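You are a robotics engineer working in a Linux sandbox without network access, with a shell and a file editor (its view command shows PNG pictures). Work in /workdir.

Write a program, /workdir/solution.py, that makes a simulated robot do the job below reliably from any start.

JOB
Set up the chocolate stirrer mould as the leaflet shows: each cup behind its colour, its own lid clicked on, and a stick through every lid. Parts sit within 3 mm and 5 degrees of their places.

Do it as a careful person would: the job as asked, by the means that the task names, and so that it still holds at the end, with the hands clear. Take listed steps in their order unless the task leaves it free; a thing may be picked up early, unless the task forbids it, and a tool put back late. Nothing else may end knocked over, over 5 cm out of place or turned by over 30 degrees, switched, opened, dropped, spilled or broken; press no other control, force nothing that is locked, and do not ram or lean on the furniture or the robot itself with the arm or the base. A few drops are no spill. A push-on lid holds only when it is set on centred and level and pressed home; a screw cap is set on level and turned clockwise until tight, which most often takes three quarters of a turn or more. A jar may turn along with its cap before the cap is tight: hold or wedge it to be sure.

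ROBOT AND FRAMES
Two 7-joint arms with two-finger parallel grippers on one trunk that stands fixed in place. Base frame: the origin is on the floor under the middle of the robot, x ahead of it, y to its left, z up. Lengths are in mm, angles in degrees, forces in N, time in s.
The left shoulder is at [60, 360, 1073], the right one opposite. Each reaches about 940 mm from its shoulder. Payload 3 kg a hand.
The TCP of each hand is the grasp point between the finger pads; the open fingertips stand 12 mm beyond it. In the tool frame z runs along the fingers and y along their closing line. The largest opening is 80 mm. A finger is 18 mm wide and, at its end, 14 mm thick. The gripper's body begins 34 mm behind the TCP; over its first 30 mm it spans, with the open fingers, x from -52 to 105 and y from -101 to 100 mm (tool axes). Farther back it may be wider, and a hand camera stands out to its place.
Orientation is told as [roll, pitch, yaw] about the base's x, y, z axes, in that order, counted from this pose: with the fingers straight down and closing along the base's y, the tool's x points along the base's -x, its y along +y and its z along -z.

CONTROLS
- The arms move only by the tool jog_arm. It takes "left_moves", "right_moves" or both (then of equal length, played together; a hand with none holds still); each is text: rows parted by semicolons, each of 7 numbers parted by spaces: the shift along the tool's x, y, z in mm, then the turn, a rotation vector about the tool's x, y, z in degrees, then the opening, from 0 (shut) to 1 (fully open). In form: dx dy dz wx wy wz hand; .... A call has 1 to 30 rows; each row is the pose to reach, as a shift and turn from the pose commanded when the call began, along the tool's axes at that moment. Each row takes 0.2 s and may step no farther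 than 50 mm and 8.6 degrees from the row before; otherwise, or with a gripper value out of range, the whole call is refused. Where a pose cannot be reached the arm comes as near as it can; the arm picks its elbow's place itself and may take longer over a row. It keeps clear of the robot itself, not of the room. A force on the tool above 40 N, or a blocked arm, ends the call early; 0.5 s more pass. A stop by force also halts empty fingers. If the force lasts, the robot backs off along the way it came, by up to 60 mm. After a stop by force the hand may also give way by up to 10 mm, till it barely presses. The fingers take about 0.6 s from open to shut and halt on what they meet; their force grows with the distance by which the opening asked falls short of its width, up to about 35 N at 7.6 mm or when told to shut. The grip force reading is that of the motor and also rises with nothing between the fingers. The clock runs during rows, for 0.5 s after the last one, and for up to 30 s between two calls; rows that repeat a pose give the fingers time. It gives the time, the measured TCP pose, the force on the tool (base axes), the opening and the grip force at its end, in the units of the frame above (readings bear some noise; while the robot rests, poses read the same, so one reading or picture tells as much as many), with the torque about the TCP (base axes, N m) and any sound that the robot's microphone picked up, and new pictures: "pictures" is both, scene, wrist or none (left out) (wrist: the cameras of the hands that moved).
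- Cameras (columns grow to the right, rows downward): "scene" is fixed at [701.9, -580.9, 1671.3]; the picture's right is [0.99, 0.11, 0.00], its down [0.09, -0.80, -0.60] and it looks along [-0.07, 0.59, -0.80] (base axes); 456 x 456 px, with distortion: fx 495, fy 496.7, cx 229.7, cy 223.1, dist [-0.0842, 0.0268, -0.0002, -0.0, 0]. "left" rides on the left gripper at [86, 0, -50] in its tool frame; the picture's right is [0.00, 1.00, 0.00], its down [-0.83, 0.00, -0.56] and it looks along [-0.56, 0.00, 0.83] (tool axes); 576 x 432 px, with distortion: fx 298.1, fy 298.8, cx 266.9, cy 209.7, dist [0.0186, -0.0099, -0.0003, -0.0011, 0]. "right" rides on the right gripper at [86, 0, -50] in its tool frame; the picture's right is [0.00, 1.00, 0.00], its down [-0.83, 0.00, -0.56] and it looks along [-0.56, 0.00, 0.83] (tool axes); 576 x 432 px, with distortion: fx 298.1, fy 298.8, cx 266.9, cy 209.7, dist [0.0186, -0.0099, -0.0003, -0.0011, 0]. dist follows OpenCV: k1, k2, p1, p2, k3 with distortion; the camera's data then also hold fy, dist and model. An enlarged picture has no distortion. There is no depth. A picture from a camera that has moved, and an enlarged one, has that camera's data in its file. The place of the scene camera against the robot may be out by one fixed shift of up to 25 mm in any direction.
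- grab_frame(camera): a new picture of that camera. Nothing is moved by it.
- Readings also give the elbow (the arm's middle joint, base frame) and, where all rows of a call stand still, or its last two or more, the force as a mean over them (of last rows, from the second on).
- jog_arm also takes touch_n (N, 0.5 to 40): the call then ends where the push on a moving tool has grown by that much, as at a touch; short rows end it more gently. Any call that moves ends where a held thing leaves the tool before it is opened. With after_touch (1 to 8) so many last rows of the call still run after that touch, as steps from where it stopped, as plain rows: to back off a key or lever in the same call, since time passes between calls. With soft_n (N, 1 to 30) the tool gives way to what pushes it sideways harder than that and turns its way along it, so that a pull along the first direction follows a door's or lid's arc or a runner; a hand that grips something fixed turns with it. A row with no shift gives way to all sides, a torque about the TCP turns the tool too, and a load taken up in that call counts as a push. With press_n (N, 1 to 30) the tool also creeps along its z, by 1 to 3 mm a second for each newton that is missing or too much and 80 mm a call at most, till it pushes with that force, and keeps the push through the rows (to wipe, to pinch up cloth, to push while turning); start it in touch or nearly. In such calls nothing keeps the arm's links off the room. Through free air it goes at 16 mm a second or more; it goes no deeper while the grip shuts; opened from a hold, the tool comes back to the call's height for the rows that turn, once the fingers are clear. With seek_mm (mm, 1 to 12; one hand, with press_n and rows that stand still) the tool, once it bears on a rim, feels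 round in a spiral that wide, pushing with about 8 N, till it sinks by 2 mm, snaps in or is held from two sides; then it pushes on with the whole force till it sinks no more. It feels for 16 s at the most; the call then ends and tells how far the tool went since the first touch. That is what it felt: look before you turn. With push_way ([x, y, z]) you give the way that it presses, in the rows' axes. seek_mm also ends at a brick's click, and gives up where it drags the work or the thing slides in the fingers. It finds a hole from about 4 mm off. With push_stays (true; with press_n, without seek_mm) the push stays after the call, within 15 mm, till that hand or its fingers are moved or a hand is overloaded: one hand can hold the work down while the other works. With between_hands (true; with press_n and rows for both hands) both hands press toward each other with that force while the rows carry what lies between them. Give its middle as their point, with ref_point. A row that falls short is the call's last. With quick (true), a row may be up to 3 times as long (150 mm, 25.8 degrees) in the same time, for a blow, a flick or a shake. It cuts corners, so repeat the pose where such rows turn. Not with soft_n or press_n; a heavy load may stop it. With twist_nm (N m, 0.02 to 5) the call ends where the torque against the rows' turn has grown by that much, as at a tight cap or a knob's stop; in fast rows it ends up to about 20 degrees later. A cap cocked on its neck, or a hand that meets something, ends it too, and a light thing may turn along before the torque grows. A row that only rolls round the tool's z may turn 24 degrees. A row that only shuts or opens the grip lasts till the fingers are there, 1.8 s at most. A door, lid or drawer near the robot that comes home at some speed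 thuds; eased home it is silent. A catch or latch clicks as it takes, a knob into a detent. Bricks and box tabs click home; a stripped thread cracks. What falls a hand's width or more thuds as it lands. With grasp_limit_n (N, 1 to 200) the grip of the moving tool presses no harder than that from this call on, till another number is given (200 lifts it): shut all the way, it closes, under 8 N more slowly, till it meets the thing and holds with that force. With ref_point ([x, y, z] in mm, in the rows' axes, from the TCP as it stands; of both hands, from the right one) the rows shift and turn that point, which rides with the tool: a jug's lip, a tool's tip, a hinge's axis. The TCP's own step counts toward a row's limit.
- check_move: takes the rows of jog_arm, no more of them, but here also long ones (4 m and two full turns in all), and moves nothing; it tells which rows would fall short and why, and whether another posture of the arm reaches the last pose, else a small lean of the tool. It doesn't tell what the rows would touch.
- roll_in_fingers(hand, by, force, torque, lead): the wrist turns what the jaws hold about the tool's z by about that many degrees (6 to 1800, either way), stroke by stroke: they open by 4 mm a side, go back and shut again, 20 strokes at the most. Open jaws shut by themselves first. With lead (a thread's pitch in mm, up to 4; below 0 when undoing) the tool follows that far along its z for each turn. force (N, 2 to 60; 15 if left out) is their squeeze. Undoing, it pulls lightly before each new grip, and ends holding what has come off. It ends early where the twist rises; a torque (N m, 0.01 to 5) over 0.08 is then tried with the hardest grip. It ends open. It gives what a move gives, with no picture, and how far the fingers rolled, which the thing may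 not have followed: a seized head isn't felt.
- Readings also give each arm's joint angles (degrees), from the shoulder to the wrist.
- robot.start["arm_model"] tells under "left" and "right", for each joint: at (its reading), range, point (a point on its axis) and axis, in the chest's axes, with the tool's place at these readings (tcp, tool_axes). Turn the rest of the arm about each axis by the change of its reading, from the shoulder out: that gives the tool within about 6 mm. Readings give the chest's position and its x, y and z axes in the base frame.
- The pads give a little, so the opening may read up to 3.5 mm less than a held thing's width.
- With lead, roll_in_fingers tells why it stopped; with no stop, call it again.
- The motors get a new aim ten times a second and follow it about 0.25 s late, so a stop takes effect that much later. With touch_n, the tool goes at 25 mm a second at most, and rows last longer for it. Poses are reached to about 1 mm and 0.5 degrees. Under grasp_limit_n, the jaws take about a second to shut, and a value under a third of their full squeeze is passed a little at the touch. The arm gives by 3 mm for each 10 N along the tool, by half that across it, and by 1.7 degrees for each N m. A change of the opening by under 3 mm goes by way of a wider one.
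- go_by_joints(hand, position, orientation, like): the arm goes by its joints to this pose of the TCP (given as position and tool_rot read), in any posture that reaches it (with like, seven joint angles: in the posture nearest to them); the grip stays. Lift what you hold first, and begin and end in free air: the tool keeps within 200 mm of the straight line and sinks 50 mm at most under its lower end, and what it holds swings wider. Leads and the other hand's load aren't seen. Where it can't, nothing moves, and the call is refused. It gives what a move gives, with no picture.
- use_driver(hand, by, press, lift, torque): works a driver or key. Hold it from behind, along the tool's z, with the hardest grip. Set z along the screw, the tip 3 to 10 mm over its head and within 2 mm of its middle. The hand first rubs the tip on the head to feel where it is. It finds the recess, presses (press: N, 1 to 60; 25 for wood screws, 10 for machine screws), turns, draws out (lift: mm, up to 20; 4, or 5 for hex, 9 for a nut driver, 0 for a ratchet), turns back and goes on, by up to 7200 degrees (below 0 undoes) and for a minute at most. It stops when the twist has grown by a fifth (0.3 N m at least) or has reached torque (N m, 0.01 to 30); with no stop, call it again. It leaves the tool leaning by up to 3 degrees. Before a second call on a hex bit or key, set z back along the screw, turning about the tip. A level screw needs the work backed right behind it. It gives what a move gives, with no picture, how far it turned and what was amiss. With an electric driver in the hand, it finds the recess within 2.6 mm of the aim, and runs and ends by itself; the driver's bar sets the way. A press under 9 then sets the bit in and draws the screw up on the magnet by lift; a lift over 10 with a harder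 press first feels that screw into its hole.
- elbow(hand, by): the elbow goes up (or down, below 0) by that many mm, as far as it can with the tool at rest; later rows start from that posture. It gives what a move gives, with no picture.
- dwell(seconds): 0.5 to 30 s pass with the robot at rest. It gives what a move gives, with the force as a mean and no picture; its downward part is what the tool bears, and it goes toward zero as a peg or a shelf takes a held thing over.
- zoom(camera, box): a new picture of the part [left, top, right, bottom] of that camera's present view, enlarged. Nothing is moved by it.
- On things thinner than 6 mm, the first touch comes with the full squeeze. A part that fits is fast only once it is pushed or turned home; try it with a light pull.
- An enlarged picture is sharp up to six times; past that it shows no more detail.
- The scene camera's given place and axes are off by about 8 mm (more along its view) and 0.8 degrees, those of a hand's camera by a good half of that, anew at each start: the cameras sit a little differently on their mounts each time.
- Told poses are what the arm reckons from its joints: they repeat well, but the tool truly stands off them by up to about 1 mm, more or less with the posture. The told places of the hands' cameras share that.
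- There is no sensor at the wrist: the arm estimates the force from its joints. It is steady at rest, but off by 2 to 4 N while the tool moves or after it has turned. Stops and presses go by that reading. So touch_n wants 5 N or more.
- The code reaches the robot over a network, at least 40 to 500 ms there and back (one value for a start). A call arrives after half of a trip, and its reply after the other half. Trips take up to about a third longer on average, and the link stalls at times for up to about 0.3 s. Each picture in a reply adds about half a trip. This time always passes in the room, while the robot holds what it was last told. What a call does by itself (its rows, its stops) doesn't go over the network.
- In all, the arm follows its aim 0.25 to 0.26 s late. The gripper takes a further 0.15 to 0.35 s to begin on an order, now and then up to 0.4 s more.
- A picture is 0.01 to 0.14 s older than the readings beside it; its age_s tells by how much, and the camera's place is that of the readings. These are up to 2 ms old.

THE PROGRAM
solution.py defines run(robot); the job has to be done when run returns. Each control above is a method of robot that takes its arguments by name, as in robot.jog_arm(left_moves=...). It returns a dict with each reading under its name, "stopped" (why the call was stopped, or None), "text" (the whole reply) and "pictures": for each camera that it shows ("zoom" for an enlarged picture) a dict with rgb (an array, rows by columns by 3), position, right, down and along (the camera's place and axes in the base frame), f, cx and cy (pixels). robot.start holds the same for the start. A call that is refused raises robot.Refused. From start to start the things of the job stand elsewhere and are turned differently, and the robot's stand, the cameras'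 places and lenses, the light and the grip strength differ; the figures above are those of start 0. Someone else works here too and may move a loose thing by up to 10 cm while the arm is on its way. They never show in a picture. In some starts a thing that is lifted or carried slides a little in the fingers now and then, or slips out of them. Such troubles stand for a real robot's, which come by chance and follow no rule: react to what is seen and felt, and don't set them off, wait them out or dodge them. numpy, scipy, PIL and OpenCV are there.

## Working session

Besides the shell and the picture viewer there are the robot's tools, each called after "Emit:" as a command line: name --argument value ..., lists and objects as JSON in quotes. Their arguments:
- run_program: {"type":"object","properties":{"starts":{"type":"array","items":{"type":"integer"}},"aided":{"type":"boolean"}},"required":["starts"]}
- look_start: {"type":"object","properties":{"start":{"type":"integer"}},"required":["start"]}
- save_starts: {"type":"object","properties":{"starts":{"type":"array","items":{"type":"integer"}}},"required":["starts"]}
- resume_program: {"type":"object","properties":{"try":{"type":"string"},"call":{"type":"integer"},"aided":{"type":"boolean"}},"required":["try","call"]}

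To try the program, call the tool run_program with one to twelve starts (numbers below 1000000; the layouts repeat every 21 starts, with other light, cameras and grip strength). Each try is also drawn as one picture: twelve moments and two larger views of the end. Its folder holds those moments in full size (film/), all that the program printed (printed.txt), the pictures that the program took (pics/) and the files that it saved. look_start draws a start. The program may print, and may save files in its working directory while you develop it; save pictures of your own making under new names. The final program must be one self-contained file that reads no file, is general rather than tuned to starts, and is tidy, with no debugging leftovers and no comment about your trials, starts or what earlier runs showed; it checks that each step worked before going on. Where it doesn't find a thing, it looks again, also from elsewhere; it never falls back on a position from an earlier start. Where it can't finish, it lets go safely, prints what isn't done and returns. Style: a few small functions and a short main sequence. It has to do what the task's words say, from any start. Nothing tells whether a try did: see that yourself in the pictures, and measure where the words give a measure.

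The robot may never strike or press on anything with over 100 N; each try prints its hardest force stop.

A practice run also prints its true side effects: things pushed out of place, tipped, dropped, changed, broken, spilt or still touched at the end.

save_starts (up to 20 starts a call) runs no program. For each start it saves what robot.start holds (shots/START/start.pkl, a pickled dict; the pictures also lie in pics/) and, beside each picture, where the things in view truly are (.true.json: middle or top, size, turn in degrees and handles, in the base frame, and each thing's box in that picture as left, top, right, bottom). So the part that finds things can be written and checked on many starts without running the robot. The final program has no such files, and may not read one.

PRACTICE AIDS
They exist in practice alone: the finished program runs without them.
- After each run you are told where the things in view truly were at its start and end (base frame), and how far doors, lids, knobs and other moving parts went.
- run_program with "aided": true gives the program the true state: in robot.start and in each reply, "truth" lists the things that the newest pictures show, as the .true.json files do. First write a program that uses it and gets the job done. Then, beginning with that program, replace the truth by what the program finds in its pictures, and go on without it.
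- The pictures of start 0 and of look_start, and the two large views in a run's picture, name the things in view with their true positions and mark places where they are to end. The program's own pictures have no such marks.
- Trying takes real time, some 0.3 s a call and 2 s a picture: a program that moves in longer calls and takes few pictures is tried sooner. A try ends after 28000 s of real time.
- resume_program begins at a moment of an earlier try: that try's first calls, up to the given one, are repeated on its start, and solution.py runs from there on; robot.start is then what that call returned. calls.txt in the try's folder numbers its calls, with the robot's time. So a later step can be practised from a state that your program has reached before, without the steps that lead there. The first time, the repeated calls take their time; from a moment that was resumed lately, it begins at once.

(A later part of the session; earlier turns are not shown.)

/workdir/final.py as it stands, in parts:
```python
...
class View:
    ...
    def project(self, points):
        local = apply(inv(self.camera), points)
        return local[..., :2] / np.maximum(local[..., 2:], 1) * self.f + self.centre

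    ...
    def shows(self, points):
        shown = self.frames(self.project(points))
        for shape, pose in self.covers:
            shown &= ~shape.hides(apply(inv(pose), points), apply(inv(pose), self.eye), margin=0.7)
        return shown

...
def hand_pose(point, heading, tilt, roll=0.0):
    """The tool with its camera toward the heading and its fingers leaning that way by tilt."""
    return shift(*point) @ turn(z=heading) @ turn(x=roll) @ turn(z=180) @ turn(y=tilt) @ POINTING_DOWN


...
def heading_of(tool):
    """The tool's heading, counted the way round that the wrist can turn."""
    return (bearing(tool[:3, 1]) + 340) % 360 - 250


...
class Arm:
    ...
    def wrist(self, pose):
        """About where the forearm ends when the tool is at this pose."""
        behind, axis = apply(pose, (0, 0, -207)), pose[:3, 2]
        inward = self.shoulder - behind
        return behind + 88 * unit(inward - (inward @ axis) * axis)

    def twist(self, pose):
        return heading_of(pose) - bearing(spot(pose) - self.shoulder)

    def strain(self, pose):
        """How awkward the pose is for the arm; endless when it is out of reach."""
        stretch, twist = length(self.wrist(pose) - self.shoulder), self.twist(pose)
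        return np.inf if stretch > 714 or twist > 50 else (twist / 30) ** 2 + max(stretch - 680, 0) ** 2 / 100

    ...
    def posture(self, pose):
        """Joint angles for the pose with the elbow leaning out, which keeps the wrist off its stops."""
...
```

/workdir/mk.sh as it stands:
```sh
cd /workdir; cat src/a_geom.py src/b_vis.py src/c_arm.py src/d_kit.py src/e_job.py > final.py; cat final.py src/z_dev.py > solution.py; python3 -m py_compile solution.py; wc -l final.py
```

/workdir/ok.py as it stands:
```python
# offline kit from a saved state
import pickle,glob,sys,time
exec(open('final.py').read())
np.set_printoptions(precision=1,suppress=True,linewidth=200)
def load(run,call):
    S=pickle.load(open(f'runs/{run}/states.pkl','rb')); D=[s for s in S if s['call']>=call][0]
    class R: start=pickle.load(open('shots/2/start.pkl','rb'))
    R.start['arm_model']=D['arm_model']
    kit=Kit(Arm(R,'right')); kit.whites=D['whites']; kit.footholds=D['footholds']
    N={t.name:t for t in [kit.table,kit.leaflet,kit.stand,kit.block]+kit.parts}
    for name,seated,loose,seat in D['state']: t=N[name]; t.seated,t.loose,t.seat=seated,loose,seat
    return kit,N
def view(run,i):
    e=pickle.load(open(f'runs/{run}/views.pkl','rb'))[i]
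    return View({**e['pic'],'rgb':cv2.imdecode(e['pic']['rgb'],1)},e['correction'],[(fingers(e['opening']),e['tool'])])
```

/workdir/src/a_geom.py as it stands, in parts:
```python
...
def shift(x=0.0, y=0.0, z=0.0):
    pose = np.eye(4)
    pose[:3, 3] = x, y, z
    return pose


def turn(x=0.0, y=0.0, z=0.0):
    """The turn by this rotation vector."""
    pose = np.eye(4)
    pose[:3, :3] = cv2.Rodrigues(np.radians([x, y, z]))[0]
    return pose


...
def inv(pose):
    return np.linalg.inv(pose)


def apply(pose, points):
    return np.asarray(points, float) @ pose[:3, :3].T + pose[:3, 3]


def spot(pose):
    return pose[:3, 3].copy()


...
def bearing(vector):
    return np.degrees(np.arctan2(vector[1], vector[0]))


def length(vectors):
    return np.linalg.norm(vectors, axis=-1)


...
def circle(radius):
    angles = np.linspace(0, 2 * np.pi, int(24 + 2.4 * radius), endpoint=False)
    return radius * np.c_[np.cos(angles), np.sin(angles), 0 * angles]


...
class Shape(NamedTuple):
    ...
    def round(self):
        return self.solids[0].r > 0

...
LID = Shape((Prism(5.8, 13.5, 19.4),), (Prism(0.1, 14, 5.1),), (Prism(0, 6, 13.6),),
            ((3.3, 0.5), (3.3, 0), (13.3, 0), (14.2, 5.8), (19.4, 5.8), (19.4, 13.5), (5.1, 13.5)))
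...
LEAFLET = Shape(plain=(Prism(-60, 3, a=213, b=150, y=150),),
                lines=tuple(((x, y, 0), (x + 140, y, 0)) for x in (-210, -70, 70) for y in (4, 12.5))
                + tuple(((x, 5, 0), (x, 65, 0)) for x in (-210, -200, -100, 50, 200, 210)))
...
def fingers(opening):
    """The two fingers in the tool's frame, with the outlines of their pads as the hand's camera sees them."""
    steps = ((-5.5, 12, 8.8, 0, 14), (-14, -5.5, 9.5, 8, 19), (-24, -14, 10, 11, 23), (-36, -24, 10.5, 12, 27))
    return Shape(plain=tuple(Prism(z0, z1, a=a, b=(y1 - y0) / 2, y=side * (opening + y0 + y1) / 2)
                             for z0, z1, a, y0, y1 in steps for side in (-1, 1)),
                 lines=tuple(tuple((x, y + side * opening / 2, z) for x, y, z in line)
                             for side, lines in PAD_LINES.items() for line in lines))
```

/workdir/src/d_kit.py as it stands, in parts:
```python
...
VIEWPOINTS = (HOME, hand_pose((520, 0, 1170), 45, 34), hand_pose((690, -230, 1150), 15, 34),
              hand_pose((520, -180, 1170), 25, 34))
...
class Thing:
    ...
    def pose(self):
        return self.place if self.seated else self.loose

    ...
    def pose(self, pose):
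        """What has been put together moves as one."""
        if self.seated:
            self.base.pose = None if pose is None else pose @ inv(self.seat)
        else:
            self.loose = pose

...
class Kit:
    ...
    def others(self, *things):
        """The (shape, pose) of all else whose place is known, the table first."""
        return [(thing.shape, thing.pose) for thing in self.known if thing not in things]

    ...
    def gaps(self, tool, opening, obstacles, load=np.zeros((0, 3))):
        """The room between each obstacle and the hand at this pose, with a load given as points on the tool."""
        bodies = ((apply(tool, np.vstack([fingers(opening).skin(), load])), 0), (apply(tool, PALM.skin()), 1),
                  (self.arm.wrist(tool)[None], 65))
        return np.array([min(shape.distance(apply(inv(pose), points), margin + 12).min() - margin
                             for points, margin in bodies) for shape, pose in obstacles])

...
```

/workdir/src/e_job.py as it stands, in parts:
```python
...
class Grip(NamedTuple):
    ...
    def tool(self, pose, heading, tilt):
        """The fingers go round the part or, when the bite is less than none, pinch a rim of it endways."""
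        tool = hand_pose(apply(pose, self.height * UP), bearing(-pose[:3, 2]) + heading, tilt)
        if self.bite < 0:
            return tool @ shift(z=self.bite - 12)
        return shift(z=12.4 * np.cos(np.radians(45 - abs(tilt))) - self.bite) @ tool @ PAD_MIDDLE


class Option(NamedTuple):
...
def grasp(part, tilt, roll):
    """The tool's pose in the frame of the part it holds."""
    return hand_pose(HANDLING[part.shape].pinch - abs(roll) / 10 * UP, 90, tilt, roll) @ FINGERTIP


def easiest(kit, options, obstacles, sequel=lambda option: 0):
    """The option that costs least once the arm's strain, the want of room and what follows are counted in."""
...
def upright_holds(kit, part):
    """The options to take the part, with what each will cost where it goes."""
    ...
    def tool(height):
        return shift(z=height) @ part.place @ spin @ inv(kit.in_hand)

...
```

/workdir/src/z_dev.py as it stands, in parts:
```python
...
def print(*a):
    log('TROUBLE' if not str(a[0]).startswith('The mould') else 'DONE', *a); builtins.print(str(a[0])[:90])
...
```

```bash
cd /workdir; cat > t16.py <<'EOF'
from ok import *
kit,N=load('058_start49',276)
for n,t in N.items():
    print(n, None if t.pose is None else (spot(t.pose), round(bearing(t.pose[:3,0]))))
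print('foot', np.array(kit.footholds))
arm=kit.arm
z=kit.table.pose[2,3]
lid=N['cream lid']; lid.loose=shift(957,-52,z)
def V(tool):
    v=copy.copy(arm.lens); v.camera=tool@arm.mount; v.eye=spot(v.camera); v.covers=[(fingers(80),tool),(LEAFLET,kit.leaflet.pose)]
    return v
pts=apply(lid.pose, circle(19.4)+LID.top)
cands=list(VIEWPOINTS)+[hand_pose(p,h,t) for p in ((790,-210,1130),(790,-250,1130),(820,-230,1110),(760,-230,1150),(840,-250,1100)) for h in (25,40) for t in (34,45,55)]
for c in cands:
    v=V(c)
    print(spot(c), round(heading_of(c)), round(np.degrees(np.arcsin(c[2,0]))), 'shows %.2f'%v.shows(pts).mean(), v.project(pts).mean(axis=0), 'strain %.1f'%arm.strain(c), arm.posture(c))
o=easiest(kit, upright_holds(kit,lid), kit.others(lid))
print(o.cost, None if o.tool is None else (heading_of(o.tool), np.degrees(np.arcsin(o.tool[2,0]))), o.regrip)
EOF
python3 t16.py
```

```text
table (array([664.1, -47.8, 850. ]), 137)
leaflet (array([743.7,  79.5, 850. ]), -46)
stand (array([752.1,  -5.2, 850. ]), -47)
stick block (array([591.5, 136.7, 850. ]), -61)
plate (array([752.1,  -5.2, 890. ]), -47)
brown cup (array([702.7,  47.1, 870. ]), -47)
cream cup (array([735.6,  12.2, 870. ]), -47)
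orange cup (array([768.6, -22.6, 870. ]), -47)
green cup (array([801.6, -57.5, 870. ]), -47)
brown lid (array([ 790.8, -181.2,  850. ]), 0)
cream lid (array([ 896.7, -124.5,  850. ]), 0)
orange lid (array([768.6, -22.6, 903.2]), -47)
green lid (array([801.6, -57.5, 903.2]), -47)
stick for the brown lid (array([584.3, 105.5, 856. ]), -61)
stick for the cream lid (array([622.6, 127. , 856. ]), -61)
stick for the orange lid (array([560.6, 147.2, 856. ]), -61)
stick for the green lid (array([598.9, 168.5, 856. ]), -61)
foot [[ 664.1  -47.8]
 [ 581.6  -78.4]
 [ 464.8   32.2]
 [ 637.9 -127.5]
 [ 521.   -20. ]
 [ 790.8 -181.2]
 [ 896.7 -124.5]
 [ 684.4 -175.8]
 [ 743.  -274.1]]
[ 620.  -90. 1190.] 25 34 shows 0.39 [345.3   7.7] strain 0.0 [ -68.9   31.3  105.2  116.9  -49.5   44.2 -147.5]
[ 520.    0. 1170.] 45 34 shows 0.34 [528.9  35. ] strain 0.1 [ -68.    33.1  112.7  126.2  -45.7   38.8 -156.7]
[ 690. -230. 1150.] 15 34 shows 0.41 [185.9   0.1] strain 0.0 [ -74.4   31.8   94.5  116.4  -50.7   38.7 -151.1]
[ 520. -180. 1170.] 25 34 shows 0.00 [ 319.8 -100.2] strain 0.0 [-107.8   40.6  133.8  141.4  -45.8   40.4 -151.7]
[ 790. -210. 1130.] 25 34 shows 1.00 [206.6  60.7] strain 0.2 [ -43.8   36.6   66.6   95.3  -39.8   38.2 -172. ]
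[ 790. -210. 1130.] 25 45 shows 1.00 [212.3 116.4] strain 0.2 [ -47.9   37.    67.2  101.8  -48.1   22.5 -165.6]
[ 790. -210. 1130.] 25 55 shows 1.00 [215.4 161.3] strain 0.2 [ -48.5   38.5   64.6  103.7  -64.1    9.6 -152.3]
[ 790. -210. 1130.] 40 34 shows 1.00 [256.1  51.2] strain 0.9 [ -43.2   37.    65.4   93.5  -25.1   39.5 -197. ]
[ 790. -210. 1130.] 40 45 shows 1.00 [257.2 108.5] strain 0.9 [ -48.    37.4   67.6  101.4  -21.5   23.6 -201. ]
[ 790. -210. 1130.] 40 55 shows 1.00 [257.7 154.2] strain 0.9 [ -55.6   56.8   80.1  102.4  -57.5   20.1 -181.3]
[ 790. -250. 1130.] 25 34 shows 1.00 [176.2  46.5] strain 0.3 [ -48.8   36.1   68.    96.9  -37.2   37.6 -176.6]
[ 790. -250. 1130.] 25 45 shows 1.00 [185.4 104.6] strain 0.3 [ -52.8   36.6   68.6  103.7  -43.4   21.5 -172.1]
[ 790. -250. 1130.] 25 55 shows 1.00 [190.5 150.7] strain 0.3 [ -53.3   38.1   65.9  106.2  -56.1    7.9 -161.9]
[ 790. -250. 1130.] 40 34 shows 1.00 [230.4  29.5] strain 1.1 [ -48.2   36.9   67.1   94.7  -23.4   40.1 -201. ]
[ 790. -250. 1130.] 40 45 shows 1.00 [234.4  90.8] strain 1.1 [ -58.2   55.1   82.7   99.5  -50.3   33.9 -188. ]
[ 790. -250. 1130.] 40 55 shows 1.00 [236.6 138.7] strain 1.1 [ -60.1   56.6   80.9  104.   -51.3   20.1 -188.7]
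[ 820. -230. 1110.] 25 34 shows 1.00 [175.6  68.6] strain 0.3 [ -38.6   39.7   60.1   89.7  -37.9   37.7 -176.2]
[ 820. -230. 1110.] 25 45 shows 1.00 [183.9 122.4] strain 0.3 [ -42.7   40.    60.8   96.7  -44.5   21.5 -171.3]
[ 820. -230. 1110.] 25 55 shows 1.00 [188.5 166.1] strain 0.3 [ -43.6   41.6   58.6   99.   -57.5    8.1 -160.6]
[ 820. -230. 1110.] 40 34 shows 1.00 [224.7  50.8] strain 1.0 [ -38.    40.4   59.2   87.5  -23.5   40.1 -201. ]
[ 820. -230. 1110.] 40 45 shows 1.00 [228.9 107.6] strain 1.0 [ -50.2   57.2   77.7   92.6  -51.    33.5 -188.4]
[ 820. -230. 1110.] 40 55 shows 1.00 [231.2 152.9] strain 1.0 [ -52.1   58.8   76.1   97.1  -51.8   19.7 -189.1]
[ 760. -230. 1150.] 25 34 shows 1.00 [205.5  40.2] strain 0.2 [ -55.    33.7   75.7  101.8  -38.7   38.5 -172.6]
[ 760. -230. 1150.] 25 45 shows 1.00 [211.9 100. ] strain 0.2 [ -59.1   34.3   76.3  108.4  -46.4   22.7 -167. ]
[ 760. -230. 1150.] 25 55 shows 1.00 [215.4 147.1] strain 0.2 [ -59.3   35.6   73.1  110.5  -61.6    9.5 -154.5]
[ 760. -230. 1150.] 40 34 shows 1.00 [259.9  31. ] strain 1.0 [ -54.2   34.    74.3  100.1  -24.1   39.9 -197.5]
[ 760. -230. 1150.] 40 45 shows 1.00 [260.6  92.5] strain 1.0 [ -59.2   35.2   77.   107.7  -21.5   24.3 -201. ]
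[ 760. -230. 1150.] 40 55 shows 1.00 [261.  140.6] strain 1.0 [ -63.7   55.    85.4  108.8  -56.2   20.7 -181.5]
[ 840. -250. 1100.] 25 34 shows 1.00 [148.5  73.2] strain 0.3 [ -36.    41.9   56.5   85.5  -35.8   38.  -180.1]
[ 840. -250. 1100.] 25 45 shows 1.00 [159.1 125.9] strain 0.3 [ -40.2   42.1   57.3   92.9  -40.5   21.5 -176.7]
[ 840. -250. 1100.] 25 55 shows 1.00 [164.9 168.9] strain 0.3 [ -41.3   43.6   55.6   96.1  -49.7    7.5 -169.5]
[ 840. -250. 1100.] 40 34 shows 1.00 [197.5  48.2] strain 1.1 [ -43.4   57.5   75.1   80.5  -48.2   49.4 -192.5]
[ 840. -250. 1100.] 40 45 shows 1.00 [204.6 105.2] strain 1.1 [ -48.2   58.5   75.2   88.3  -47.8   33.9 -193.2]
[ 840. -250. 1100.] 40 55 shows 1.00 [208.6 150.4] strain 1.1 [ -50.3   59.9   74.    93.3  -46.3   20.2 -195.8]
inf None False
```

```bash
cd /workdir; cat > t17.py <<'EOF'
from ok import *
kit,N=load('058_start49',276)
arm=kit.arm
z=kit.table.pose[2,3]
lid=N['cream lid']; lid.loose=shift(957,-52,z)
obs=kit.others(lid); names=[t.name for t in kit.known if t is not lid]
print(inv(kit.leaflet.pose@turn(x=-60))@lid.pose)
for tilt in (8,20,32,44):
  for roll in (0,8,-8):
    for spin in range(0,360,15):
        tool=lid.pose@turn(z=spin)@grasp(lid,tilt,roll)
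        st=length(arm.wrist(tool)-arm.shoulder); tw=arm.twist(tool)
        if st>760 or tw>60: continue
        g=kit.gaps(tool,48,obs)
        print(tilt,roll,'h %.0f st %.0f tw %.0f'%(heading_of(tool),st,tw),'gap %.1f'%g[1:].min(),names[1+g[1:].argmin()], arm.posture(tool) is not None)
EOF
python3 t17.py
```

```text
[[  0.7  -0.7   0.  243. ]
 [  0.7   0.7   0.   61.3]
 [ -0.   -0.    1.   -0. ]
 [  0.    0.    0.    1. ]]
44 0 h -0 st 750 tw -19 gap -32.5 leaflet False
44 0 h 15 st 746 tw -4 gap -32.5 leaflet False
44 0 h 30 st 747 tw 11 gap -32.1 leaflet False
44 0 h 45 st 754 tw 26 gap -20.5 leaflet False
44 8 h -15 st 753 tw -34 gap -32.3 leaflet False
44 8 h -0 st 746 tw -19 gap -32.5 leaflet False
44 8 h 15 st 745 tw -4 gap -32.4 leaflet False
44 8 h 30 st 750 tw 11 gap -28.1 leaflet False
44 -8 h -0 st 755 tw -19 gap -32.4 leaflet False
44 -8 h 15 st 747 tw -4 gap -32.4 leaflet False
44 -8 h 30 st 745 tw 11 gap -32.5 leaflet False
44 -8 h 45 st 748 tw 26 gap -24.6 leaflet False
44 -8 h 60 st 759 tw 41 gap -17.2 leaflet False
```

```bash
cd /workdir; cat > t18.py <<'EOF'
from ok import *
kit,N=load('058_start49',276)
arm=kit.arm; z=kit.table.pose[2,3]
def V(tool):
    v=copy.copy(arm.lens); v.camera=tool@arm.mount; v.eye=spot(v.camera); v.covers=[(fingers(80),tool),(LEAFLET,kit.leaflet.pose)]
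    return v
for extra in ([],[hand_pose((790,-230,1150),20,42)]):
    vs=[V(c) for c in list(VIEWPOINTS)+extra]
    if extra: print(arm.posture(extra[0]))
    print('      '+''.join('%4d'%(y/10) for y in range(360,-440,-40)))
    for x in range(1000,300,-40):
        row=''
        for y in range(360,-440,-40):
            pts=apply(shift(x,y,z), circle(24)+LID.top)[::4]
            n=sum(v.shows(pts).all() and abs(np.array([x,y])-v.eye[:2]).max()<380 for v in vs)
            far=length(np.array([x,y,z+8])-arm.shoulder)>942
            row+='%3d%s'%(n,'*' if far else ' ')
        print('%5d '%x,row)
EOF
python3 t18.py
```

```text
        36  32  28  24  20  16  12   8   4   0  -4  -8 -12 -16 -20 -24 -28 -32 -36 -40
 1000    0*  0*  0*  0*  0*  0*  0*  0*  0*  0*  0*  0*  0*  0*  1*  1*  1*  1*  1*  1*
  960    0*  0*  0*  0*  0*  0*  0*  0*  0*  0*  0*  0*  1*  1*  2   2   2   2   2   1 
  920    0*  0*  0*  0*  0*  0*  0*  0*  0*  0*  0*  0   3   2   2   2   2   2   3   2 
  880    0*  0*  0*  0*  0*  0*  0*  0*  0   0   0   0   3   3   2   2   3   3   3   3 
  840    0*  0*  0*  0*  0*  0*  0   0   0   0   0   3   3   3   4   3   3   3   3   3 
  800    0*  0*  0*  0*  0*  0   0   0   0   0   3   3   4   4   4   4   3   3   3   3 
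  760    0*  0*  0*  0*  0   0   0   0   0   3   4   4   4   4   4   4   4   3   3   3 
  720    0*  0*  0*  0   0   0   0   0   4   4   4   4   4   4   4   4   4   4   3   3 
  680    0*  0*  0   0   0   0   0   4   4   4   4   4   4   4   4   4   4   4   3   3 
  640    0*  0   0   0   0   0   3   3   4   4   4   4   4   4   3   3   3   3   2   2 
  600    0   1   0   0   3   3   3   3   4   4   4   4   4   3   3   3   2   2   2   1 
  560    1   1   1   2   2   3   3   3   4   4   3   3   3   3   3   3   2   2   2   1 
  520    1   1   1   2   2   3   3   3   4   4   3   3   3   4   3   3   3   2   1   1 
  480    1   1   1   1   2   3   3   3   2   3   3   3   3   4   4   4   2   2   0   0 
  440    1   1   1   1   2   2   3   2   2   2   3   3   3   3   3   2   1   1   1   0 
  400    0   1   1   1   1   2   2   2   2   2   3   3   3   3   1   1   1   1   1   1 
  360    0   0   1   1   1   2   1   1   1   1   2   2   2   1   1   1   1   1   1   0 
  320    0   0   0   1   1   1   0   1   1   0   1   1   0   1   1   1   1   0   0   0 
[ -50.3   35.6   70.1  100.   -48.1   29.3 -162.1]
        36  32  28  24  20  16  12   8   4   0  -4  -8 -12 -16 -20 -24 -28 -32 -36 -40
 1000    0*  0*  0*  0*  0*  0*  0*  0*  0*  1*  1*  1*  1*  1*  2*  2*  2*  2*  2*  2*
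  960    0*  0*  0*  0*  0*  0*  0*  0*  0*  0*  0*  1*  2*  2*  3   3   3   3   3   2 
  920    0*  0*  0*  0*  0*  0*  0*  0*  0*  0*  0*  0   4   3   3   3   3   3   4   3 
  880    0*  0*  0*  0*  0*  0*  0*  0*  0   0   0   0   4   4   3   3   4   4   4   4 
  840    0*  0*  0*  0*  0*  0*  0   0   0   0   0   4   4   4   5   4   4   4   4   3 
  800    0*  0*  0*  0*  0*  0   0   0   0   0   4   4   5   5   5   5   4   4   4   3 
  760    0*  0*  0*  0*  0   0   0   0   0   4   5   5   5   5   5   5   5   4   4   3 
  720    0*  0*  0*  0   0   0   0   0   5   5   5   4   5   5   5   5   5   5   4   3 
  680    0*  0*  0   0   0   0   0   4   5   5   4   4   4   5   5   5   5   5   4   3 
  640    0*  0   0   0   0   0   3   3   4   5   4   4   4   5   4   4   3   3   2   2 
  600    0   1   0   0   3   3   3   3   4   4   4   4   4   3   3   3   2   2   2   1 
  560    1   1   1   2   2   3   3   3   4   4   3   3   3   3   3   3   2   2   2   1 
  520    1   1   1   2   2   3   3   3   4   4   3   3   3   4   3   3   3   2   1   1 
  480    1   1   1   1   2   3   3   3   2   3   3   3   3   4   4   4   2   2   0   0 
  440    1   1   1   1   2   2   3   2   2   2   3   3   3   3   3   2   1   1   1   0 
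  400    0   1   1   1   1   2   2   2   2   2   3   3   3   3   1   1   1   1   1   1 
  360    0   0   1   1   1   2   1   1   1   1   2   2   2   1   1   1   1   1   1   0 
  320    0   0   0   1   1   1   0   1   1   0   1   1   0   1   1   1   1   0   0   0 
```

```bash
cd /workdir; sh mk.sh; awk 'length>120' final.py; cp final.py solution.py; rm -rf old/src7; cp -r src old/src7; python3 -m pyflakes solution.py 2>&1 | head; grep -n "truth\|open(\|pickle" solution.py
```

```text
1322 final.py
python3.13: No module named pyflakes
```

Emit:
run_program --starts '[52,53,54,55,56,57,58,61,62,63]'

```text
start 52: the program ran to its end; ended at 719 s after 528 calls; force stops 0; side effects: none; picture: runs/059_start52/film.png
truly, at the start (base frame, mm): mould stand middle [724.0, 11.0, 878.0], turned -53.0 degrees; four-hole plate middle [641.0, -58.0, 855.0], turned -44.0 degrees; brown mould cup middle [566.0, -95.0, 869.0], turned -38.0 degrees; wooden stirrer stick middle [514.0, 115.0, 901.0], turned -43.0 degrees; cream mould cup middle [436.0, 26.0, 869.0], turned -36.0 degrees; wooden stirrer stick middle [549.0, 82.0, 901.0], turned -43.0 degrees; orange mould cup middle [622.0, -143.0, 869.0], turned 10.0 degrees; wooden stirrer stick middle [484.0, 82.0, 901.0], turned -43.0 degrees; green mould cup middle [491.0, -17.0, 869.0], turned -50.0 degrees; wooden stirrer stick middle [519.0, 50.0, 901.0], turned -43.0 degrees; brown mould lid middle [797.0, -170.0, 857.0], turned -153.0 degrees; cream mould lid middle [859.0, -133.0, 857.0], turned -66.0 degrees; orange mould lid middle [670.0, -199.0, 857.0], turned -158.0 degrees; green mould lid middle [750.0, -251.0, 857.0], turned -61.0 degrees; stick block middle [517.0, 82.0, 864.0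], turned -43.0 degrees; leaflet middle [836.0, 128.0, 983.0], turned -45.0 degrees
truly, at the end (base frame, mm): mould stand middle [724.0, 11.0, 878.0], turned -53.0 degrees; four-hole plate middle [724.0, 11.0, 895.0], turned -53.0 degrees; brown mould cup middle [681.0, 69.0, 889.0], turned -88.0 degrees; wooden stirrer stick middle [767.0, -46.0, 919.0], turned -65.0 degrees; cream mould cup middle [710.0, 31.0, 889.0], turned -103.0 degrees; wooden stirrer stick middle [710.0, 31.0, 919.0], turned -53.0 degrees; orange mould cup middle [738.0, -7.0, 889.0], turned -35.0 degrees; wooden stirrer stick middle [739.0, -7.0, 919.0], turned -63.0 degrees; green mould cup middle [767.0, -46.0, 889.0], turned -98.0 degrees; wooden stirrer stick middle [681.0, 69.0, 919.0], turned -46.0 degrees; brown mould lid middle [681.0, 69.0, 910.0], turned -102.0 degrees; cream mould lid middle [710.0, 31.0, 910.0], turned -91.0 degrees; orange mould lid middle [738.0, -7.0, 910.0], turned 162.0 degrees; green mould lid middle [767.0, -46.0, 910.0], turned -72.0 degrees; stick block middle [517.0, 82.0, 864.0], turned -42.0 degrees; leaflet middle [836.0, 128.0, 983.0], turned -45.0 degrees
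The mould is set up.

start 53: the program ran to its end; ended at 712 s after 508 calls; force stops 0; side effects: none; picture: runs/059_start53/film.png
truly, at the start (base frame, mm): mould stand middle [746.0, -76.0, 878.0], turned -41.0 degrees; four-hole plate middle [653.0, -129.0, 855.0], turned -43.0 degrees; brown mould cup middle [552.0, -152.0, 869.0], turned -12.0 degrees; wooden stirrer stick middle [504.0, 58.0, 901.0], turned -21.0 degrees; cream mould cup middle [440.0, -31.0, 869.0], turned -63.0 degrees; wooden stirrer stick middle [549.0, 42.0, 901.0], turned -21.0 degrees; orange mould cup middle [602.0, -212.0, 869.0], turned 178.0 degrees; wooden stirrer stick middle [488.0, 17.0, 901.0], turned -21.0 degrees; green mould cup middle [515.0, -93.0, 869.0], turned -50.0 degrees; wooden stirrer stick middle [533.0, 0.0, 901.0], turned -21.0 degrees; brown mould lid middle [765.0, -240.0, 857.0], turned -50.0 degrees; cream mould lid middle [871.0, -220.0, 857.0], turned -42.0 degrees; orange mould lid middle [671.0, -249.0, 857.0], turned -37.0 degrees; green mould lid middle [713.0, -301.0, 857.0], turned 171.0 degrees; stick block middle [519.0, 29.0, 864.0], turned -21.0 degrees; leaflet middle [835.0, 61.0, 983.0], turned -46.0 degrees
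truly, at the end (base frame, mm): mould stand middle [746.0, -76.0, 878.0], turned -41.0 degrees; four-hole plate middle [746.0, -77.0, 895.0], turned -41.0 degrees; brown mould cup middle [691.0, -29.0, 889.0], turned -48.0 degrees; wooden stirrer stick middle [765.0, -92.0, 919.0], turned -41.0 degrees; cream mould cup middle [729.0, -60.0, 889.0], turned -116.0 degrees; wooden stirrer stick middle [729.0, -60.0, 919.0], turned -35.0 degrees; orange mould cup middle [765.0, -92.0, 889.0], turned 152.0 degrees; wooden stirrer stick middle [800.0, -124.0, 919.0], turned -44.0 degrees; green mould cup middle [801.0, -124.0, 889.0], turned -72.0 degrees; wooden stirrer stick middle [691.0, -28.0, 919.0], turned -29.0 degrees; brown mould lid middle [691.0, -29.0, 910.0], turned -72.0 degrees; cream mould lid middle [729.0, -60.0, 910.0], turned -41.0 degrees; orange mould lid middle [765.0, -92.0, 910.0], turned -58.0 degrees; green mould lid middle [801.0, -124.0, 910.0], turned 170.0 degrees; stick block middle [518.0, 29.0, 864.0], turned -21.0 degrees; leaflet middle [835.0, 61.0, 983.0], turned -46.0 degrees
The mould is set up.

start 54: the program ran to its end; ended at 730 s after 570 calls; force stops 0; side effects: none; picture: runs/059_start54/film.png
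truly, at the start (base frame, mm): mould stand middle [740.0, -26.0, 878.0], turned -43.0 degrees; four-hole plate middle [686.0, -86.0, 855.0], turned -43.0 degrees; brown mould cup middle [596.0, -99.0, 869.0], turned 151.0 degrees; wooden stirrer stick middle [559.0, 84.0, 901.0], turned -37.0 degrees; cream mould cup middle [488.0, -4.0, 869.0], turned -20.0 degrees; wooden stirrer stick middle [598.0, 55.0, 901.0], turned -37.0 degrees; orange mould cup middle [623.0, -163.0, 869.0], turned -34.0 degrees; wooden stirrer stick middle [533.0, 48.0, 901.0], turned -37.0 degrees; green mould cup middle [528.0, -64.0, 869.0], turned -46.0 degrees; wooden stirrer stick middle [571.0, 19.0, 901.0], turned -37.0 degrees; brown mould lid middle [820.0, -219.0, 857.0], turned 177.0 degrees; cream mould lid middle [917.0, -196.0, 857.0], turned -41.0 degrees; orange mould lid middle [713.0, -242.0, 857.0], turned -40.0 degrees; green mould lid middle [782.0, -281.0, 857.0], turned -49.0 degrees; stick block middle [565.0, 52.0, 864.0], turned -37.0 degrees; leaflet middle [878.0, 74.0, 983.0], turned -44.0 degrees
truly, at the end (base frame, mm): mould stand middle [740.0, -26.0, 878.0], turned -43.0 degrees; four-hole plate middle [740.0, -26.0, 895.0], turned -42.0 degrees; brown mould cup middle [687.0, 23.0, 889.0], turned 116.0 degrees; wooden stirrer stick middle [794.0, -74.0, 919.0], turned -58.0 degrees; cream mould cup middle [723.0, -9.0, 889.0], turned -66.0 degrees; wooden stirrer stick middle [723.0, -9.0, 919.0], turned -48.0 degrees; orange mould cup middle [758.0, -41.0, 889.0], turned -65.0 degrees; wooden stirrer stick middle [758.0, -41.0, 919.0], turned -54.0 degrees; green mould cup middle [794.0, -74.0, 889.0], turned -78.0 degrees; wooden stirrer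 stick middle [688.0, 23.0, 919.0], turned -42.0 degrees; brown mould lid middle [687.0, 23.0, 910.0], turned 152.0 degrees; cream mould lid middle [723.0, -9.0, 910.0], turned -59.0 degrees; orange mould lid middle [758.0, -41.0, 910.0], turned -59.0 degrees; green mould lid middle [794.0, -74.0, 910.0], turned -48.0 degrees; stick block middle [565.0, 52.0, 864.0], turned -37.0 degrees; leaflet middle [878.0, 74.0, 983.0], turned -44.0 degrees
Setback: stopped in row 1 (right hand): the held thing left the tool; the commanded pose is now the measured one
Setback: stopped in row 1 (right hand): the held thing left the tool; the commanded pose is now the measured one
The mould is set up.

start 55: the program ran to its end; ended at 719 s after 540 calls; force stops 0; side effects: none; picture: runs/059_start55/film.png
truly, at the start (base frame, mm): mould stand middle [762.0, -33.0, 878.0], turned -49.0 degrees; four-hole plate middle [692.0, -103.0, 855.0], turned -45.0 degrees; brown mould cup middle [602.0, -120.0, 869.0], turned -42.0 degrees; wooden stirrer stick middle [554.0, 86.0, 901.0], turned -49.0 degrees; cream mould cup middle [499.0, -27.0, 869.0], turned 177.0 degrees; wooden stirrer stick middle [586.0, 50.0, 901.0], turned -49.0 degrees; orange mould cup middle [658.0, -170.0, 869.0], turned -18.0 degrees; wooden stirrer stick middle [521.0, 58.0, 901.0], turned -49.0 degrees; green mould cup middle [550.0, -71.0, 869.0], turned -50.0 degrees; wooden stirrer stick middle [552.0, 21.0, 901.0], turned -49.0 degrees; brown mould lid middle [810.0, -236.0, 857.0], turned -34.0 degrees; cream mould lid middle [930.0, -166.0, 857.0], turned -164.0 degrees; orange mould lid middle [719.0, -229.0, 857.0], turned -18.0 degrees; green mould lid middle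 [776.0, -309.0, 857.0], turned -26.0 degrees; leaflet middle [843.0, 114.0, 983.0], turned -47.0 degrees; stick block middle [553.0, 54.0, 864.0], turned -49.0 degrees
truly, at the end (base frame, mm): mould stand middle [762.0, -33.0, 878.0], turned -49.0 degrees; four-hole plate middle [762.0, -33.0, 895.0], turned -48.0 degrees; brown mould cup middle [715.0, 21.0, 889.0], turned -83.0 degrees; wooden stirrer stick middle [811.0, -87.0, 919.0], turned -69.0 degrees; cream mould cup middle [746.0, -15.0, 889.0], turned 112.0 degrees; wooden stirrer stick middle [746.0, -14.0, 919.0], turned -61.0 degrees; orange mould cup middle [779.0, -51.0, 889.0], turned -55.0 degrees; wooden stirrer stick middle [779.0, -51.0, 919.0], turned -67.0 degrees; green mould cup middle [811.0, -87.0, 889.0], turned -82.0 degrees; wooden stirrer stick middle [715.0, 21.0, 919.0], turned -58.0 degrees; brown mould lid middle [715.0, 21.0, 910.0], turned -60.0 degrees; cream mould lid middle [746.0, -15.0, 910.0], turned 172.0 degrees; orange mould lid middle [779.0, -51.0, 910.0], turned -47.0 degrees; green mould lid middle [811.0, -87.0, 910.0], turned -26.0 degrees; stick block middle [553.0, 54.0, 864.0], turned -50.0 degrees; leaflet middle [843.0, 114.0, 983.0], turned -47.0 degrees
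Setback: the cream cup is not where it was expected
The mould is set up.

start 56: the program ran to its end; ended at 666 s after 498 calls; force stops 0; side effects: none; picture: runs/059_start56/film.png
truly, at the start (base frame, mm): mould stand middle [743.0, 42.0, 878.0], turned -42.0 degrees; four-hole plate middle [683.0, -18.0, 855.0], turned -41.0 degrees; brown mould cup middle [590.0, -35.0, 869.0], turned -32.0 degrees; wooden stirrer stick middle [597.0, 224.0, 901.0], turned -48.0 degrees; cream mould cup middle [523.0, 102.0, 869.0], turned -71.0 degrees; wooden stirrer stick middle [629.0, 188.0, 901.0], turned -48.0 degrees; orange mould cup middle [629.0, -88.0, 869.0], turned -34.0 degrees; wooden stirrer stick middle [564.0, 195.0, 901.0], turned -48.0 degrees; green mould cup middle [498.0, 24.0, 869.0], turned -46.0 degrees; wooden stirrer stick middle [596.0, 159.0, 901.0], turned -48.0 degrees; brown mould lid middle [833.0, -202.0, 857.0], turned -55.0 degrees; cream mould lid middle [895.0, -115.0, 857.0], turned -67.0 degrees; orange mould lid middle [671.0, -141.0, 857.0], turned -54.0 degrees; green mould lid middle [764.0, -186.0, 857.0], turned -34.0 degrees; stick block middle [597.0, 192.0, 864.0], turned -48.0 degrees
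truly, at the end (base frame, mm): mould stand middle [743.0, 42.0, 878.0], turned -42.0 degrees; four-hole plate middle [744.0, 43.0, 895.0], turned -42.0 degrees; brown mould cup middle [691.0, 91.0, 889.0], turned -74.0 degrees; wooden stirrer stick middle [798.0, -6.0, 919.0], turned -73.0 degrees; cream mould cup middle [726.0, 59.0, 889.0], turned -127.0 degrees; wooden stirrer stick middle [727.0, 60.0, 919.0], turned -60.0 degrees; orange mould cup middle [763.0, 27.0, 889.0], turned -58.0 degrees; wooden stirrer stick middle [763.0, 27.0, 919.0], turned -69.0 degrees; green mould cup middle [798.0, -6.0, 889.0], turned -85.0 degrees; wooden stirrer stick middle [691.0, 92.0, 919.0], turned -57.0 degrees; brown mould lid middle [691.0, 91.0, 910.0], turned -79.0 degrees; cream mould lid middle [726.0, 59.0, 910.0], turned -64.0 degrees; orange mould lid middle [763.0, 27.0, 910.0], turned -85.0 degrees; green mould lid middle [798.0, -6.0, 910.0], turned -39.0 degrees; stick block middle [597.0, 191.0, 864.0], turned -48.0 degrees; leaflet middle [888.0, 144.0, 983.0], turned -46.0 degrees
The mould is set up.

start 57: the program ran to its end; ended at 728 s after 511 calls; force stops 0; side effects: none; picture: runs/059_start57/film.png
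truly, at the start (base frame, mm): mould stand middle [755.0, 60.0, 878.0], turned -41.0 degrees; four-hole plate middle [694.0, -17.0, 855.0], turned -42.0 degrees; brown mould cup middle [619.0, -56.0, 869.0], turned -172.0 degrees; wooden stirrer stick middle [557.0, 183.0, 901.0], turned -51.0 degrees; cream mould cup middle [498.0, 98.0, 869.0], turned -44.0 degrees; wooden stirrer stick middle [587.0, 146.0, 901.0], turned -51.0 degrees; orange mould cup middle [673.0, -98.0, 869.0], turned -36.0 degrees; wooden stirrer stick middle [523.0, 155.0, 901.0], turned -51.0 degrees; green mould cup middle [533.0, 42.0, 869.0], turned -60.0 degrees; wooden stirrer stick middle [553.0, 118.0, 901.0], turned -51.0 degrees; brown mould lid middle [854.0, -170.0, 857.0], turned -65.0 degrees; cream mould lid middle [886.0, -81.0, 857.0], turned -9.0 degrees; orange mould lid middle [704.0, -156.0, 857.0], turned -29.0 degrees; green mould lid middle [765.0, -220.0, 857.0], turned -72.0 degrees; stick block middle [555.0, 150.0, 864.0], turned -51.0 degrees; leaflet middle [871.0, 164.0, 983.0], turned -45.0 degrees
truly, at the end (base frame, mm): mould stand middle [755.0, 60.0, 878.0], turned -41.0 degrees; four-hole plate middle [756.0, 61.0, 895.0], turned -41.0 degrees; brown mould cup middle [702.0, 108.0, 889.0], turned 149.0 degrees; wooden stirrer stick middle [811.0, 14.0, 919.0], turned -74.0 degrees; cream mould cup middle [738.0, 76.0, 889.0], turned -95.0 degrees; wooden stirrer stick middle [739.0, 76.0, 919.0], turned -59.0 degrees; orange mould cup middle [774.0, 45.0, 889.0], turned -70.0 degrees; wooden stirrer stick middle [774.0, 45.0, 919.0], turned -68.0 degrees; green mould cup middle [811.0, 14.0, 889.0], turned -118.0 degrees; wooden stirrer stick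 middle [702.0, 109.0, 919.0], turned -59.0 degrees; brown mould lid middle [702.0, 108.0, 910.0], turned -86.0 degrees; cream mould lid middle [738.0, 76.0, 910.0], turned -59.0 degrees; orange mould lid middle [774.0, 45.0, 910.0], turned -57.0 degrees; green mould lid middle [811.0, 14.0, 910.0], turned -71.0 degrees; stick block middle [554.0, 151.0, 864.0], turned -50.0 degrees; leaflet middle [871.0, 164.0, 983.0], turned -45.0 degrees
The mould is set up.

start 58: the program ran to its end; ended at 795 s after 533 calls; force stops 0; side effects: none; picture: runs/059_start58/film.png
truly, at the start (base frame, mm): mould stand middle [794.0, 27.0, 878.0], turned -45.0 degrees; four-hole plate middle [733.0, -48.0, 855.0], turned -55.0 degrees; brown mould cup middle [642.0, -96.0, 869.0], turned -21.0 degrees; wooden stirrer stick middle [581.0, 150.0, 901.0], turned -44.0 degrees; cream mould cup middle [520.0, 24.0, 869.0], turned 66.0 degrees; wooden stirrer stick middle [616.0, 117.0, 901.0], turned -44.0 degrees; orange mould cup middle [694.0, -133.0, 869.0], turned 46.0 degrees; wooden stirrer stick middle [551.0, 119.0, 901.0], turned -44.0 degrees; green mould cup middle [563.0, -25.0, 869.0], turned -49.0 degrees; wooden stirrer stick middle [585.0, 85.0, 901.0], turned -44.0 degrees; brown mould lid middle [849.0, -175.0, 857.0], turned 22.0 degrees; cream mould lid middle [913.0, -140.0, 857.0], turned -54.0 degrees; orange mould lid middle [740.0, -182.0, 857.0], turned -55.0 degrees; green mould lid middle [823.0, -264.0, 857.0], turned -23.0 degrees; stick block middle [583.0, 118.0, 864.0], turned -44.0 degrees; leaflet middle [906.0, 128.0, 983.0], turned -45.0 degrees
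truly, at the end (base frame, mm): mould stand middle [794.0, 27.0, 878.0], turned -45.0 degrees; four-hole plate middle [794.0, 28.0, 895.0], turned -46.0 degrees; brown mould cup middle [745.0, 80.0, 889.0], turned -60.0 degrees; wooden stirrer stick middle [844.0, -23.0, 919.0], turned -66.0 degrees; cream mould cup middle [778.0, 45.0, 889.0], turned 12.0 degrees; wooden stirrer stick middle [778.0, 45.0, 919.0], turned -54.0 degrees; orange mould cup middle [811.0, 11.0, 889.0], turned 16.0 degrees; wooden stirrer stick middle [810.0, 11.0, 919.0], turned -63.0 degrees; green mould cup middle [844.0, -23.0, 889.0], turned -61.0 degrees; wooden stirrer stick middle [745.0, 80.0, 919.0], turned -51.0 degrees; brown mould lid middle [745.0, 80.0, 910.0], turned -8.0 degrees; cream mould lid middle [778.0, 45.0, 910.0], turned -95.0 degrees; orange mould lid middle [811.0, 11.0, 910.0], turned -85.0 degrees; green mould lid middle [844.0, -23.0, 910.0], turned -23.0 degrees; stick block middle [583.0, 118.0, 864.0], turned -44.0 degrees; leaflet middle [906.0, 128.0, 983.0], turned -45.0 degrees
The mould is set up.

start 61: the program ran to its end; ended at 687 s after 531 calls; force stops 0; side effects: none; picture: runs/059_start61/film.png
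truly, at the start (base frame, mm): mould stand middle [736.0, -89.0, 878.0], turned -48.0 degrees; four-hole plate middle [699.0, -182.0, 855.0], turned -43.0 degrees; brown mould cup middle [586.0, -176.0, 869.0], turned -47.0 degrees; wooden stirrer stick middle [614.0, 67.0, 901.0], turned -45.0 degrees; cream mould cup middle [501.0, -29.0, 869.0], turned -11.0 degrees; wooden stirrer stick middle [647.0, 33.0, 901.0], turned -45.0 degrees; orange mould cup middle [633.0, -239.0, 869.0], turned -24.0 degrees; wooden stirrer stick middle [582.0, 36.0, 901.0], turned -45.0 degrees; green mould cup middle [539.0, -114.0, 869.0], turned -30.0 degrees; wooden stirrer stick middle [616.0, 2.0, 901.0], turned -45.0 degrees; brown mould lid middle [820.0, -306.0, 857.0], turned -43.0 degrees; cream mould lid middle [849.0, -225.0, 857.0], turned -72.0 degrees; orange mould lid middle [719.0, -300.0, 857.0], turned -51.0 degrees; green mould lid middle [790.0, -365.0, 857.0], turned -48.0 degrees; stick block middle [615.0, 34.0, 864.0], turned -45.0 degrees; leaflet middle [872.0, 0.0, 983.0], turned -44.0 degrees
truly, at the end (base frame, mm): mould stand middle [736.0, -89.0, 878.0], turned -48.0 degrees; four-hole plate middle [735.0, -89.0, 895.0], turned -48.0 degrees; brown mould cup middle [688.0, -35.0, 889.0], turned -86.0 degrees; wooden stirrer stick middle [784.0, -142.0, 919.0], turned -65.0 degrees; cream mould cup middle [720.0, -70.0, 889.0], turned -65.0 degrees; wooden stirrer stick middle [720.0, -70.0, 919.0], turned -54.0 degrees; orange mould cup middle [751.0, -106.0, 889.0], turned -54.0 degrees; wooden stirrer stick middle [751.0, -106.0, 919.0], turned -62.0 degrees; green mould cup middle [784.0, -142.0, 889.0], turned -63.0 degrees; wooden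 stirrer stick middle [688.0, -34.0, 919.0], turned -50.0 degrees; brown mould lid middle [688.0, -35.0, 910.0], turned -67.0 degrees; cream mould lid middle [720.0, -70.0, 910.0], turned -80.0 degrees; orange mould lid middle [751.0, -106.0, 910.0], turned -76.0 degrees; green mould lid middle [784.0, -142.0, 910.0], turned -56.0 degrees; stick block middle [614.0, 34.0, 864.0], turned -45.0 degrees; leaflet middle [872.0, 0.0, 983.0], turned -44.0 degrees
The mould is set up.

start 62: the program ran to its end; ended at 777 s after 533 calls; force stops 0; side effects: none; picture: runs/059_start62/film.png
truly, at the start (base frame, mm): mould stand middle [743.0, -19.0, 878.0], turned -49.0 degrees; four-hole plate middle [688.0, -90.0, 855.0], turned -45.0 degrees; brown mould cup middle [599.0, -117.0, 869.0], turned -29.0 degrees; wooden stirrer stick middle [591.0, 142.0, 901.0], turned -35.0 degrees; cream mould cup middle [507.0, 37.0, 869.0], turned -68.0 degrees; wooden stirrer stick middle [631.0, 115.0, 901.0], turned -35.0 degrees; orange mould cup middle [651.0, -156.0, 869.0], turned -40.0 degrees; wooden stirrer stick middle [566.0, 106.0, 901.0], turned -35.0 degrees; green mould cup middle [546.0, -53.0, 869.0], turned 107.0 degrees; wooden stirrer stick middle [606.0, 78.0, 901.0], turned -35.0 degrees; brown mould lid middle [820.0, -236.0, 857.0], turned -40.0 degrees; cream mould lid middle [872.0, -154.0, 857.0], turned -69.0 degrees; orange mould lid middle [722.0, -232.0, 857.0], turned 19.0 degrees; green mould lid middle [797.0, -314.0, 857.0], turned 137.0 degrees; stick block middle [598.0, 110.0, 864.0], turned -35.0 degrees; leaflet middle [871.0, 76.0, 983.0], turned -43.0 degrees
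truly, at the end (base frame, mm): mould stand middle [743.0, -19.0, 878.0], turned -49.0 degrees; four-hole plate middle [744.0, -18.0, 895.0], turned -49.0 degrees; brown mould cup middle [697.0, 36.0, 889.0], turned -74.0 degrees; wooden stirrer stick middle [790.0, -73.0, 919.0], turned -58.0 degrees; cream mould cup middle [728.0, 0.0, 889.0], turned -128.0 degrees; wooden stirrer stick middle [728.0, 0.0, 919.0], turned -48.0 degrees; orange mould cup middle [760.0, -36.0, 889.0], turned -77.0 degrees; wooden stirrer stick middle [760.0, -36.0, 919.0], turned -54.0 degrees; green mould cup middle [791.0, -73.0, 889.0], turned 67.0 degrees; wooden stirrer stick middle [697.0, 36.0, 919.0], turned -40.0 degrees; brown mould lid middle [697.0, 36.0, 910.0], turned -71.0 degrees; cream mould lid middle [728.0, 0.0, 910.0], turned -88.0 degrees; orange mould lid middle [760.0, -36.0, 910.0], turned -12.0 degrees; green mould lid middle [791.0, -73.0, 910.0], turned 135.0 degrees; stick block middle [599.0, 110.0, 864.0], turned -35.0 degrees; leaflet middle [871.0, 76.0, 983.0], turned -43.0 degrees
The mould is set up.

start 63: the program ran to its end; ended at 879 s after 532 calls; force stops 0; side effects: none; picture: runs/059_start63/film.png
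truly, at the start (base frame, mm): mould stand middle [764.0, -36.0, 878.0], turned -39.0 degrees; four-hole plate middle [688.0, -90.0, 855.0], turned -45.0 degrees; brown mould cup middle [594.0, -127.0, 869.0], turned -37.0 degrees; wooden stirrer stick middle [596.0, 115.0, 901.0], turned -54.0 degrees; cream mould cup middle [502.0, 25.0, 869.0], turned -70.0 degrees; wooden stirrer stick middle [624.0, 76.0, 901.0], turned -54.0 degrees; orange mould cup middle [657.0, -174.0, 869.0], turned -32.0 degrees; wooden stirrer stick middle [560.0, 89.0, 901.0], turned -54.0 degrees; green mould cup middle [558.0, -61.0, 869.0], turned -38.0 degrees; wooden stirrer stick middle [589.0, 50.0, 901.0], turned -54.0 degrees; brown mould lid middle [823.0, -250.0, 857.0], turned -61.0 degrees; cream mould lid middle [931.0, -148.0, 857.0], turned -54.0 degrees; orange mould lid middle [715.0, -221.0, 857.0], turned -61.0 degrees; green mould lid middle [751.0, -281.0, 857.0], turned -6.0 degrees; stick block middle [592.0, 82.0, 864.0], turned -54.0 degrees; leaflet middle [838.0, 112.0, 983.0], turned -45.0 degrees
truly, at the end (base frame, mm): mould stand middle [764.0, -36.0, 878.0], turned -39.0 degrees; four-hole plate middle [764.0, -35.0, 895.0], turned -39.0 degrees; brown mould cup middle [709.0, 11.0, 889.0], turned -69.0 degrees; wooden stirrer stick middle [820.0, -80.0, 919.0], turned -75.0 degrees; cream mould cup middle [745.0, -20.0, 889.0], turned -113.0 degrees; wooden stirrer stick middle [746.0, -20.0, 919.0], turned -62.0 degrees; orange mould cup middle [784.0, -50.0, 889.0], turned -61.0 degrees; wooden stirrer stick middle [784.0, -50.0, 919.0], turned -72.0 degrees; green mould cup middle [820.0, -80.0, 889.0], turned -61.0 degrees; wooden stirrer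 stick middle [708.0, 11.0, 919.0], turned -59.0 degrees; brown mould lid middle [709.0, 11.0, 910.0], turned -81.0 degrees; cream mould lid middle [745.0, -20.0, 910.0], turned -69.0 degrees; orange mould lid middle [784.0, -50.0, 910.0], turned -81.0 degrees; green mould lid middle [820.0, -80.0, 910.0], turned -3.0 degrees; stick block middle [592.0, 83.0, 864.0], turned -54.0 degrees; leaflet middle [838.0, 112.0, 983.0], turned -45.0 degrees
The mould is set up.
```

```bash
cd /workdir; cat t12.py | head -40; ls runs/059_start54 runs/059_start54/film; ls runs/059_start54/pics | tail -24; head -5 runs/059_start54/calls.txt | cut -c1-250; cmp solution.py final.py && cmp solution.py runs/059_start54/solution.py && echo same
```

```text
import numpy as np
D={20:((743,-19,-49),(743,-18),[(696,36),(728,1),(759,-35),(792,-71)],[(696,37),(728,1),(759,-35),(791,-71)]),
31:((724,11,-53),(724,11),[(681,69),(709,30),(739,-8),(768,-46)],[(681,69),(710,30),(739,-8),(768,-47)]),
32:((746,-77,-41),(746,-77),[(692,-29),(728,-60),(765,-92),(800,-124)],[(692,-29),(729,-60),(765,-92),(800,-124)]),
33:((740,-26,-43),(739,-26),[(686,23),(722,-10),(758,-42),(793,-74)],[(686,24),(722,-10),(757,-42),(793,-74)]),
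34:((762,-33,-49),(762,-33),[(715,21),(747,-16),(778,-50),(811,-87)],[(715,21),(747,-16),(778,-50),(810,-87)]),
35:((743,42,-42),(743,42),[(690,91),(726,59),(761,27),(797,-6)],[(690,91),(726,59),(761,28),(797,-6)]),
36:((755,60,-41),(755,60),[(701,108),(737,76),(774,45),(810,13)],[(701,107),(737,77),(774,45),(810,13)]),
37:((794,27,-45),(794,28),[(743,77),(777,44),(812,11),(845,-24)],[(743,77),(777,44),(812,11),(844,-24)]),
40:((736,-89,-48),(736,-89),[(689,-35),(721,-70),(753,-107),(785,-142)],[(689,-35),(721,-70),(752,-107),(784,-142)]),
42:((764,-36,-39),(764,-36),[(709,9),(746,-21),(783,-52),(821,-81)],[(709,9),(746,-21),(783,-52),(821,-81)])}
np.set_printoptions(precision=1,suppress=True,linewidth=200)
A=[]
for k,(s,p,c,t) in D.items():
    a=np.radians(s[2]); R=np.array([[np.cos(a),-np.sin(a)],[np.sin(a),np.cos(a)]])
    X=np.c_[[-72,-24,24,72],[0]*4]
    ec=(np.array(c)-s[:2])@R-X; et=(np.array(t)-s[:2])@R-X; A.append(np.r_[ec,et])
    print(k,'plate',(np.array(p)-s[:2])@R,'cups',np.hypot(*ec.T),'sticks',np.hypot(*et.T))
print(np.mean(A,0).T)
runs/059_start54:
calls.txt
film
film.png
pics
printed.txt
solution.py

runs/059_start54/film:
00_0s.png
01_34s.png
02_72s.png
03_95s.png
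04_134s.png
05_170s.png
06_248s.png
07_308s.png
08_429s.png
09_532s.png
10_694s.png
11_730s.png
596_zoom.json
596_zoom.png
599_zoom.json
599_zoom.png
607_zoom.json
607_zoom.png
610_zoom.json
610_zoom.png
611_zoom.json
611_zoom.png
612_zoom.json
612_zoom.png
613_zoom.json
613_zoom.png
614_zoom.json
614_zoom.png
615_zoom.json
615_zoom.png
616_zoom.json
616_zoom.png
617_zoom.json
617_zoom.png
618_zoom.json
618_zoom.png
1 4.6 s jog_arm
2 7.4 s jog_arm
3 11.2 s go_by_joints
4 12.2 s dwell
5 13.8 s jog_arm
same
```

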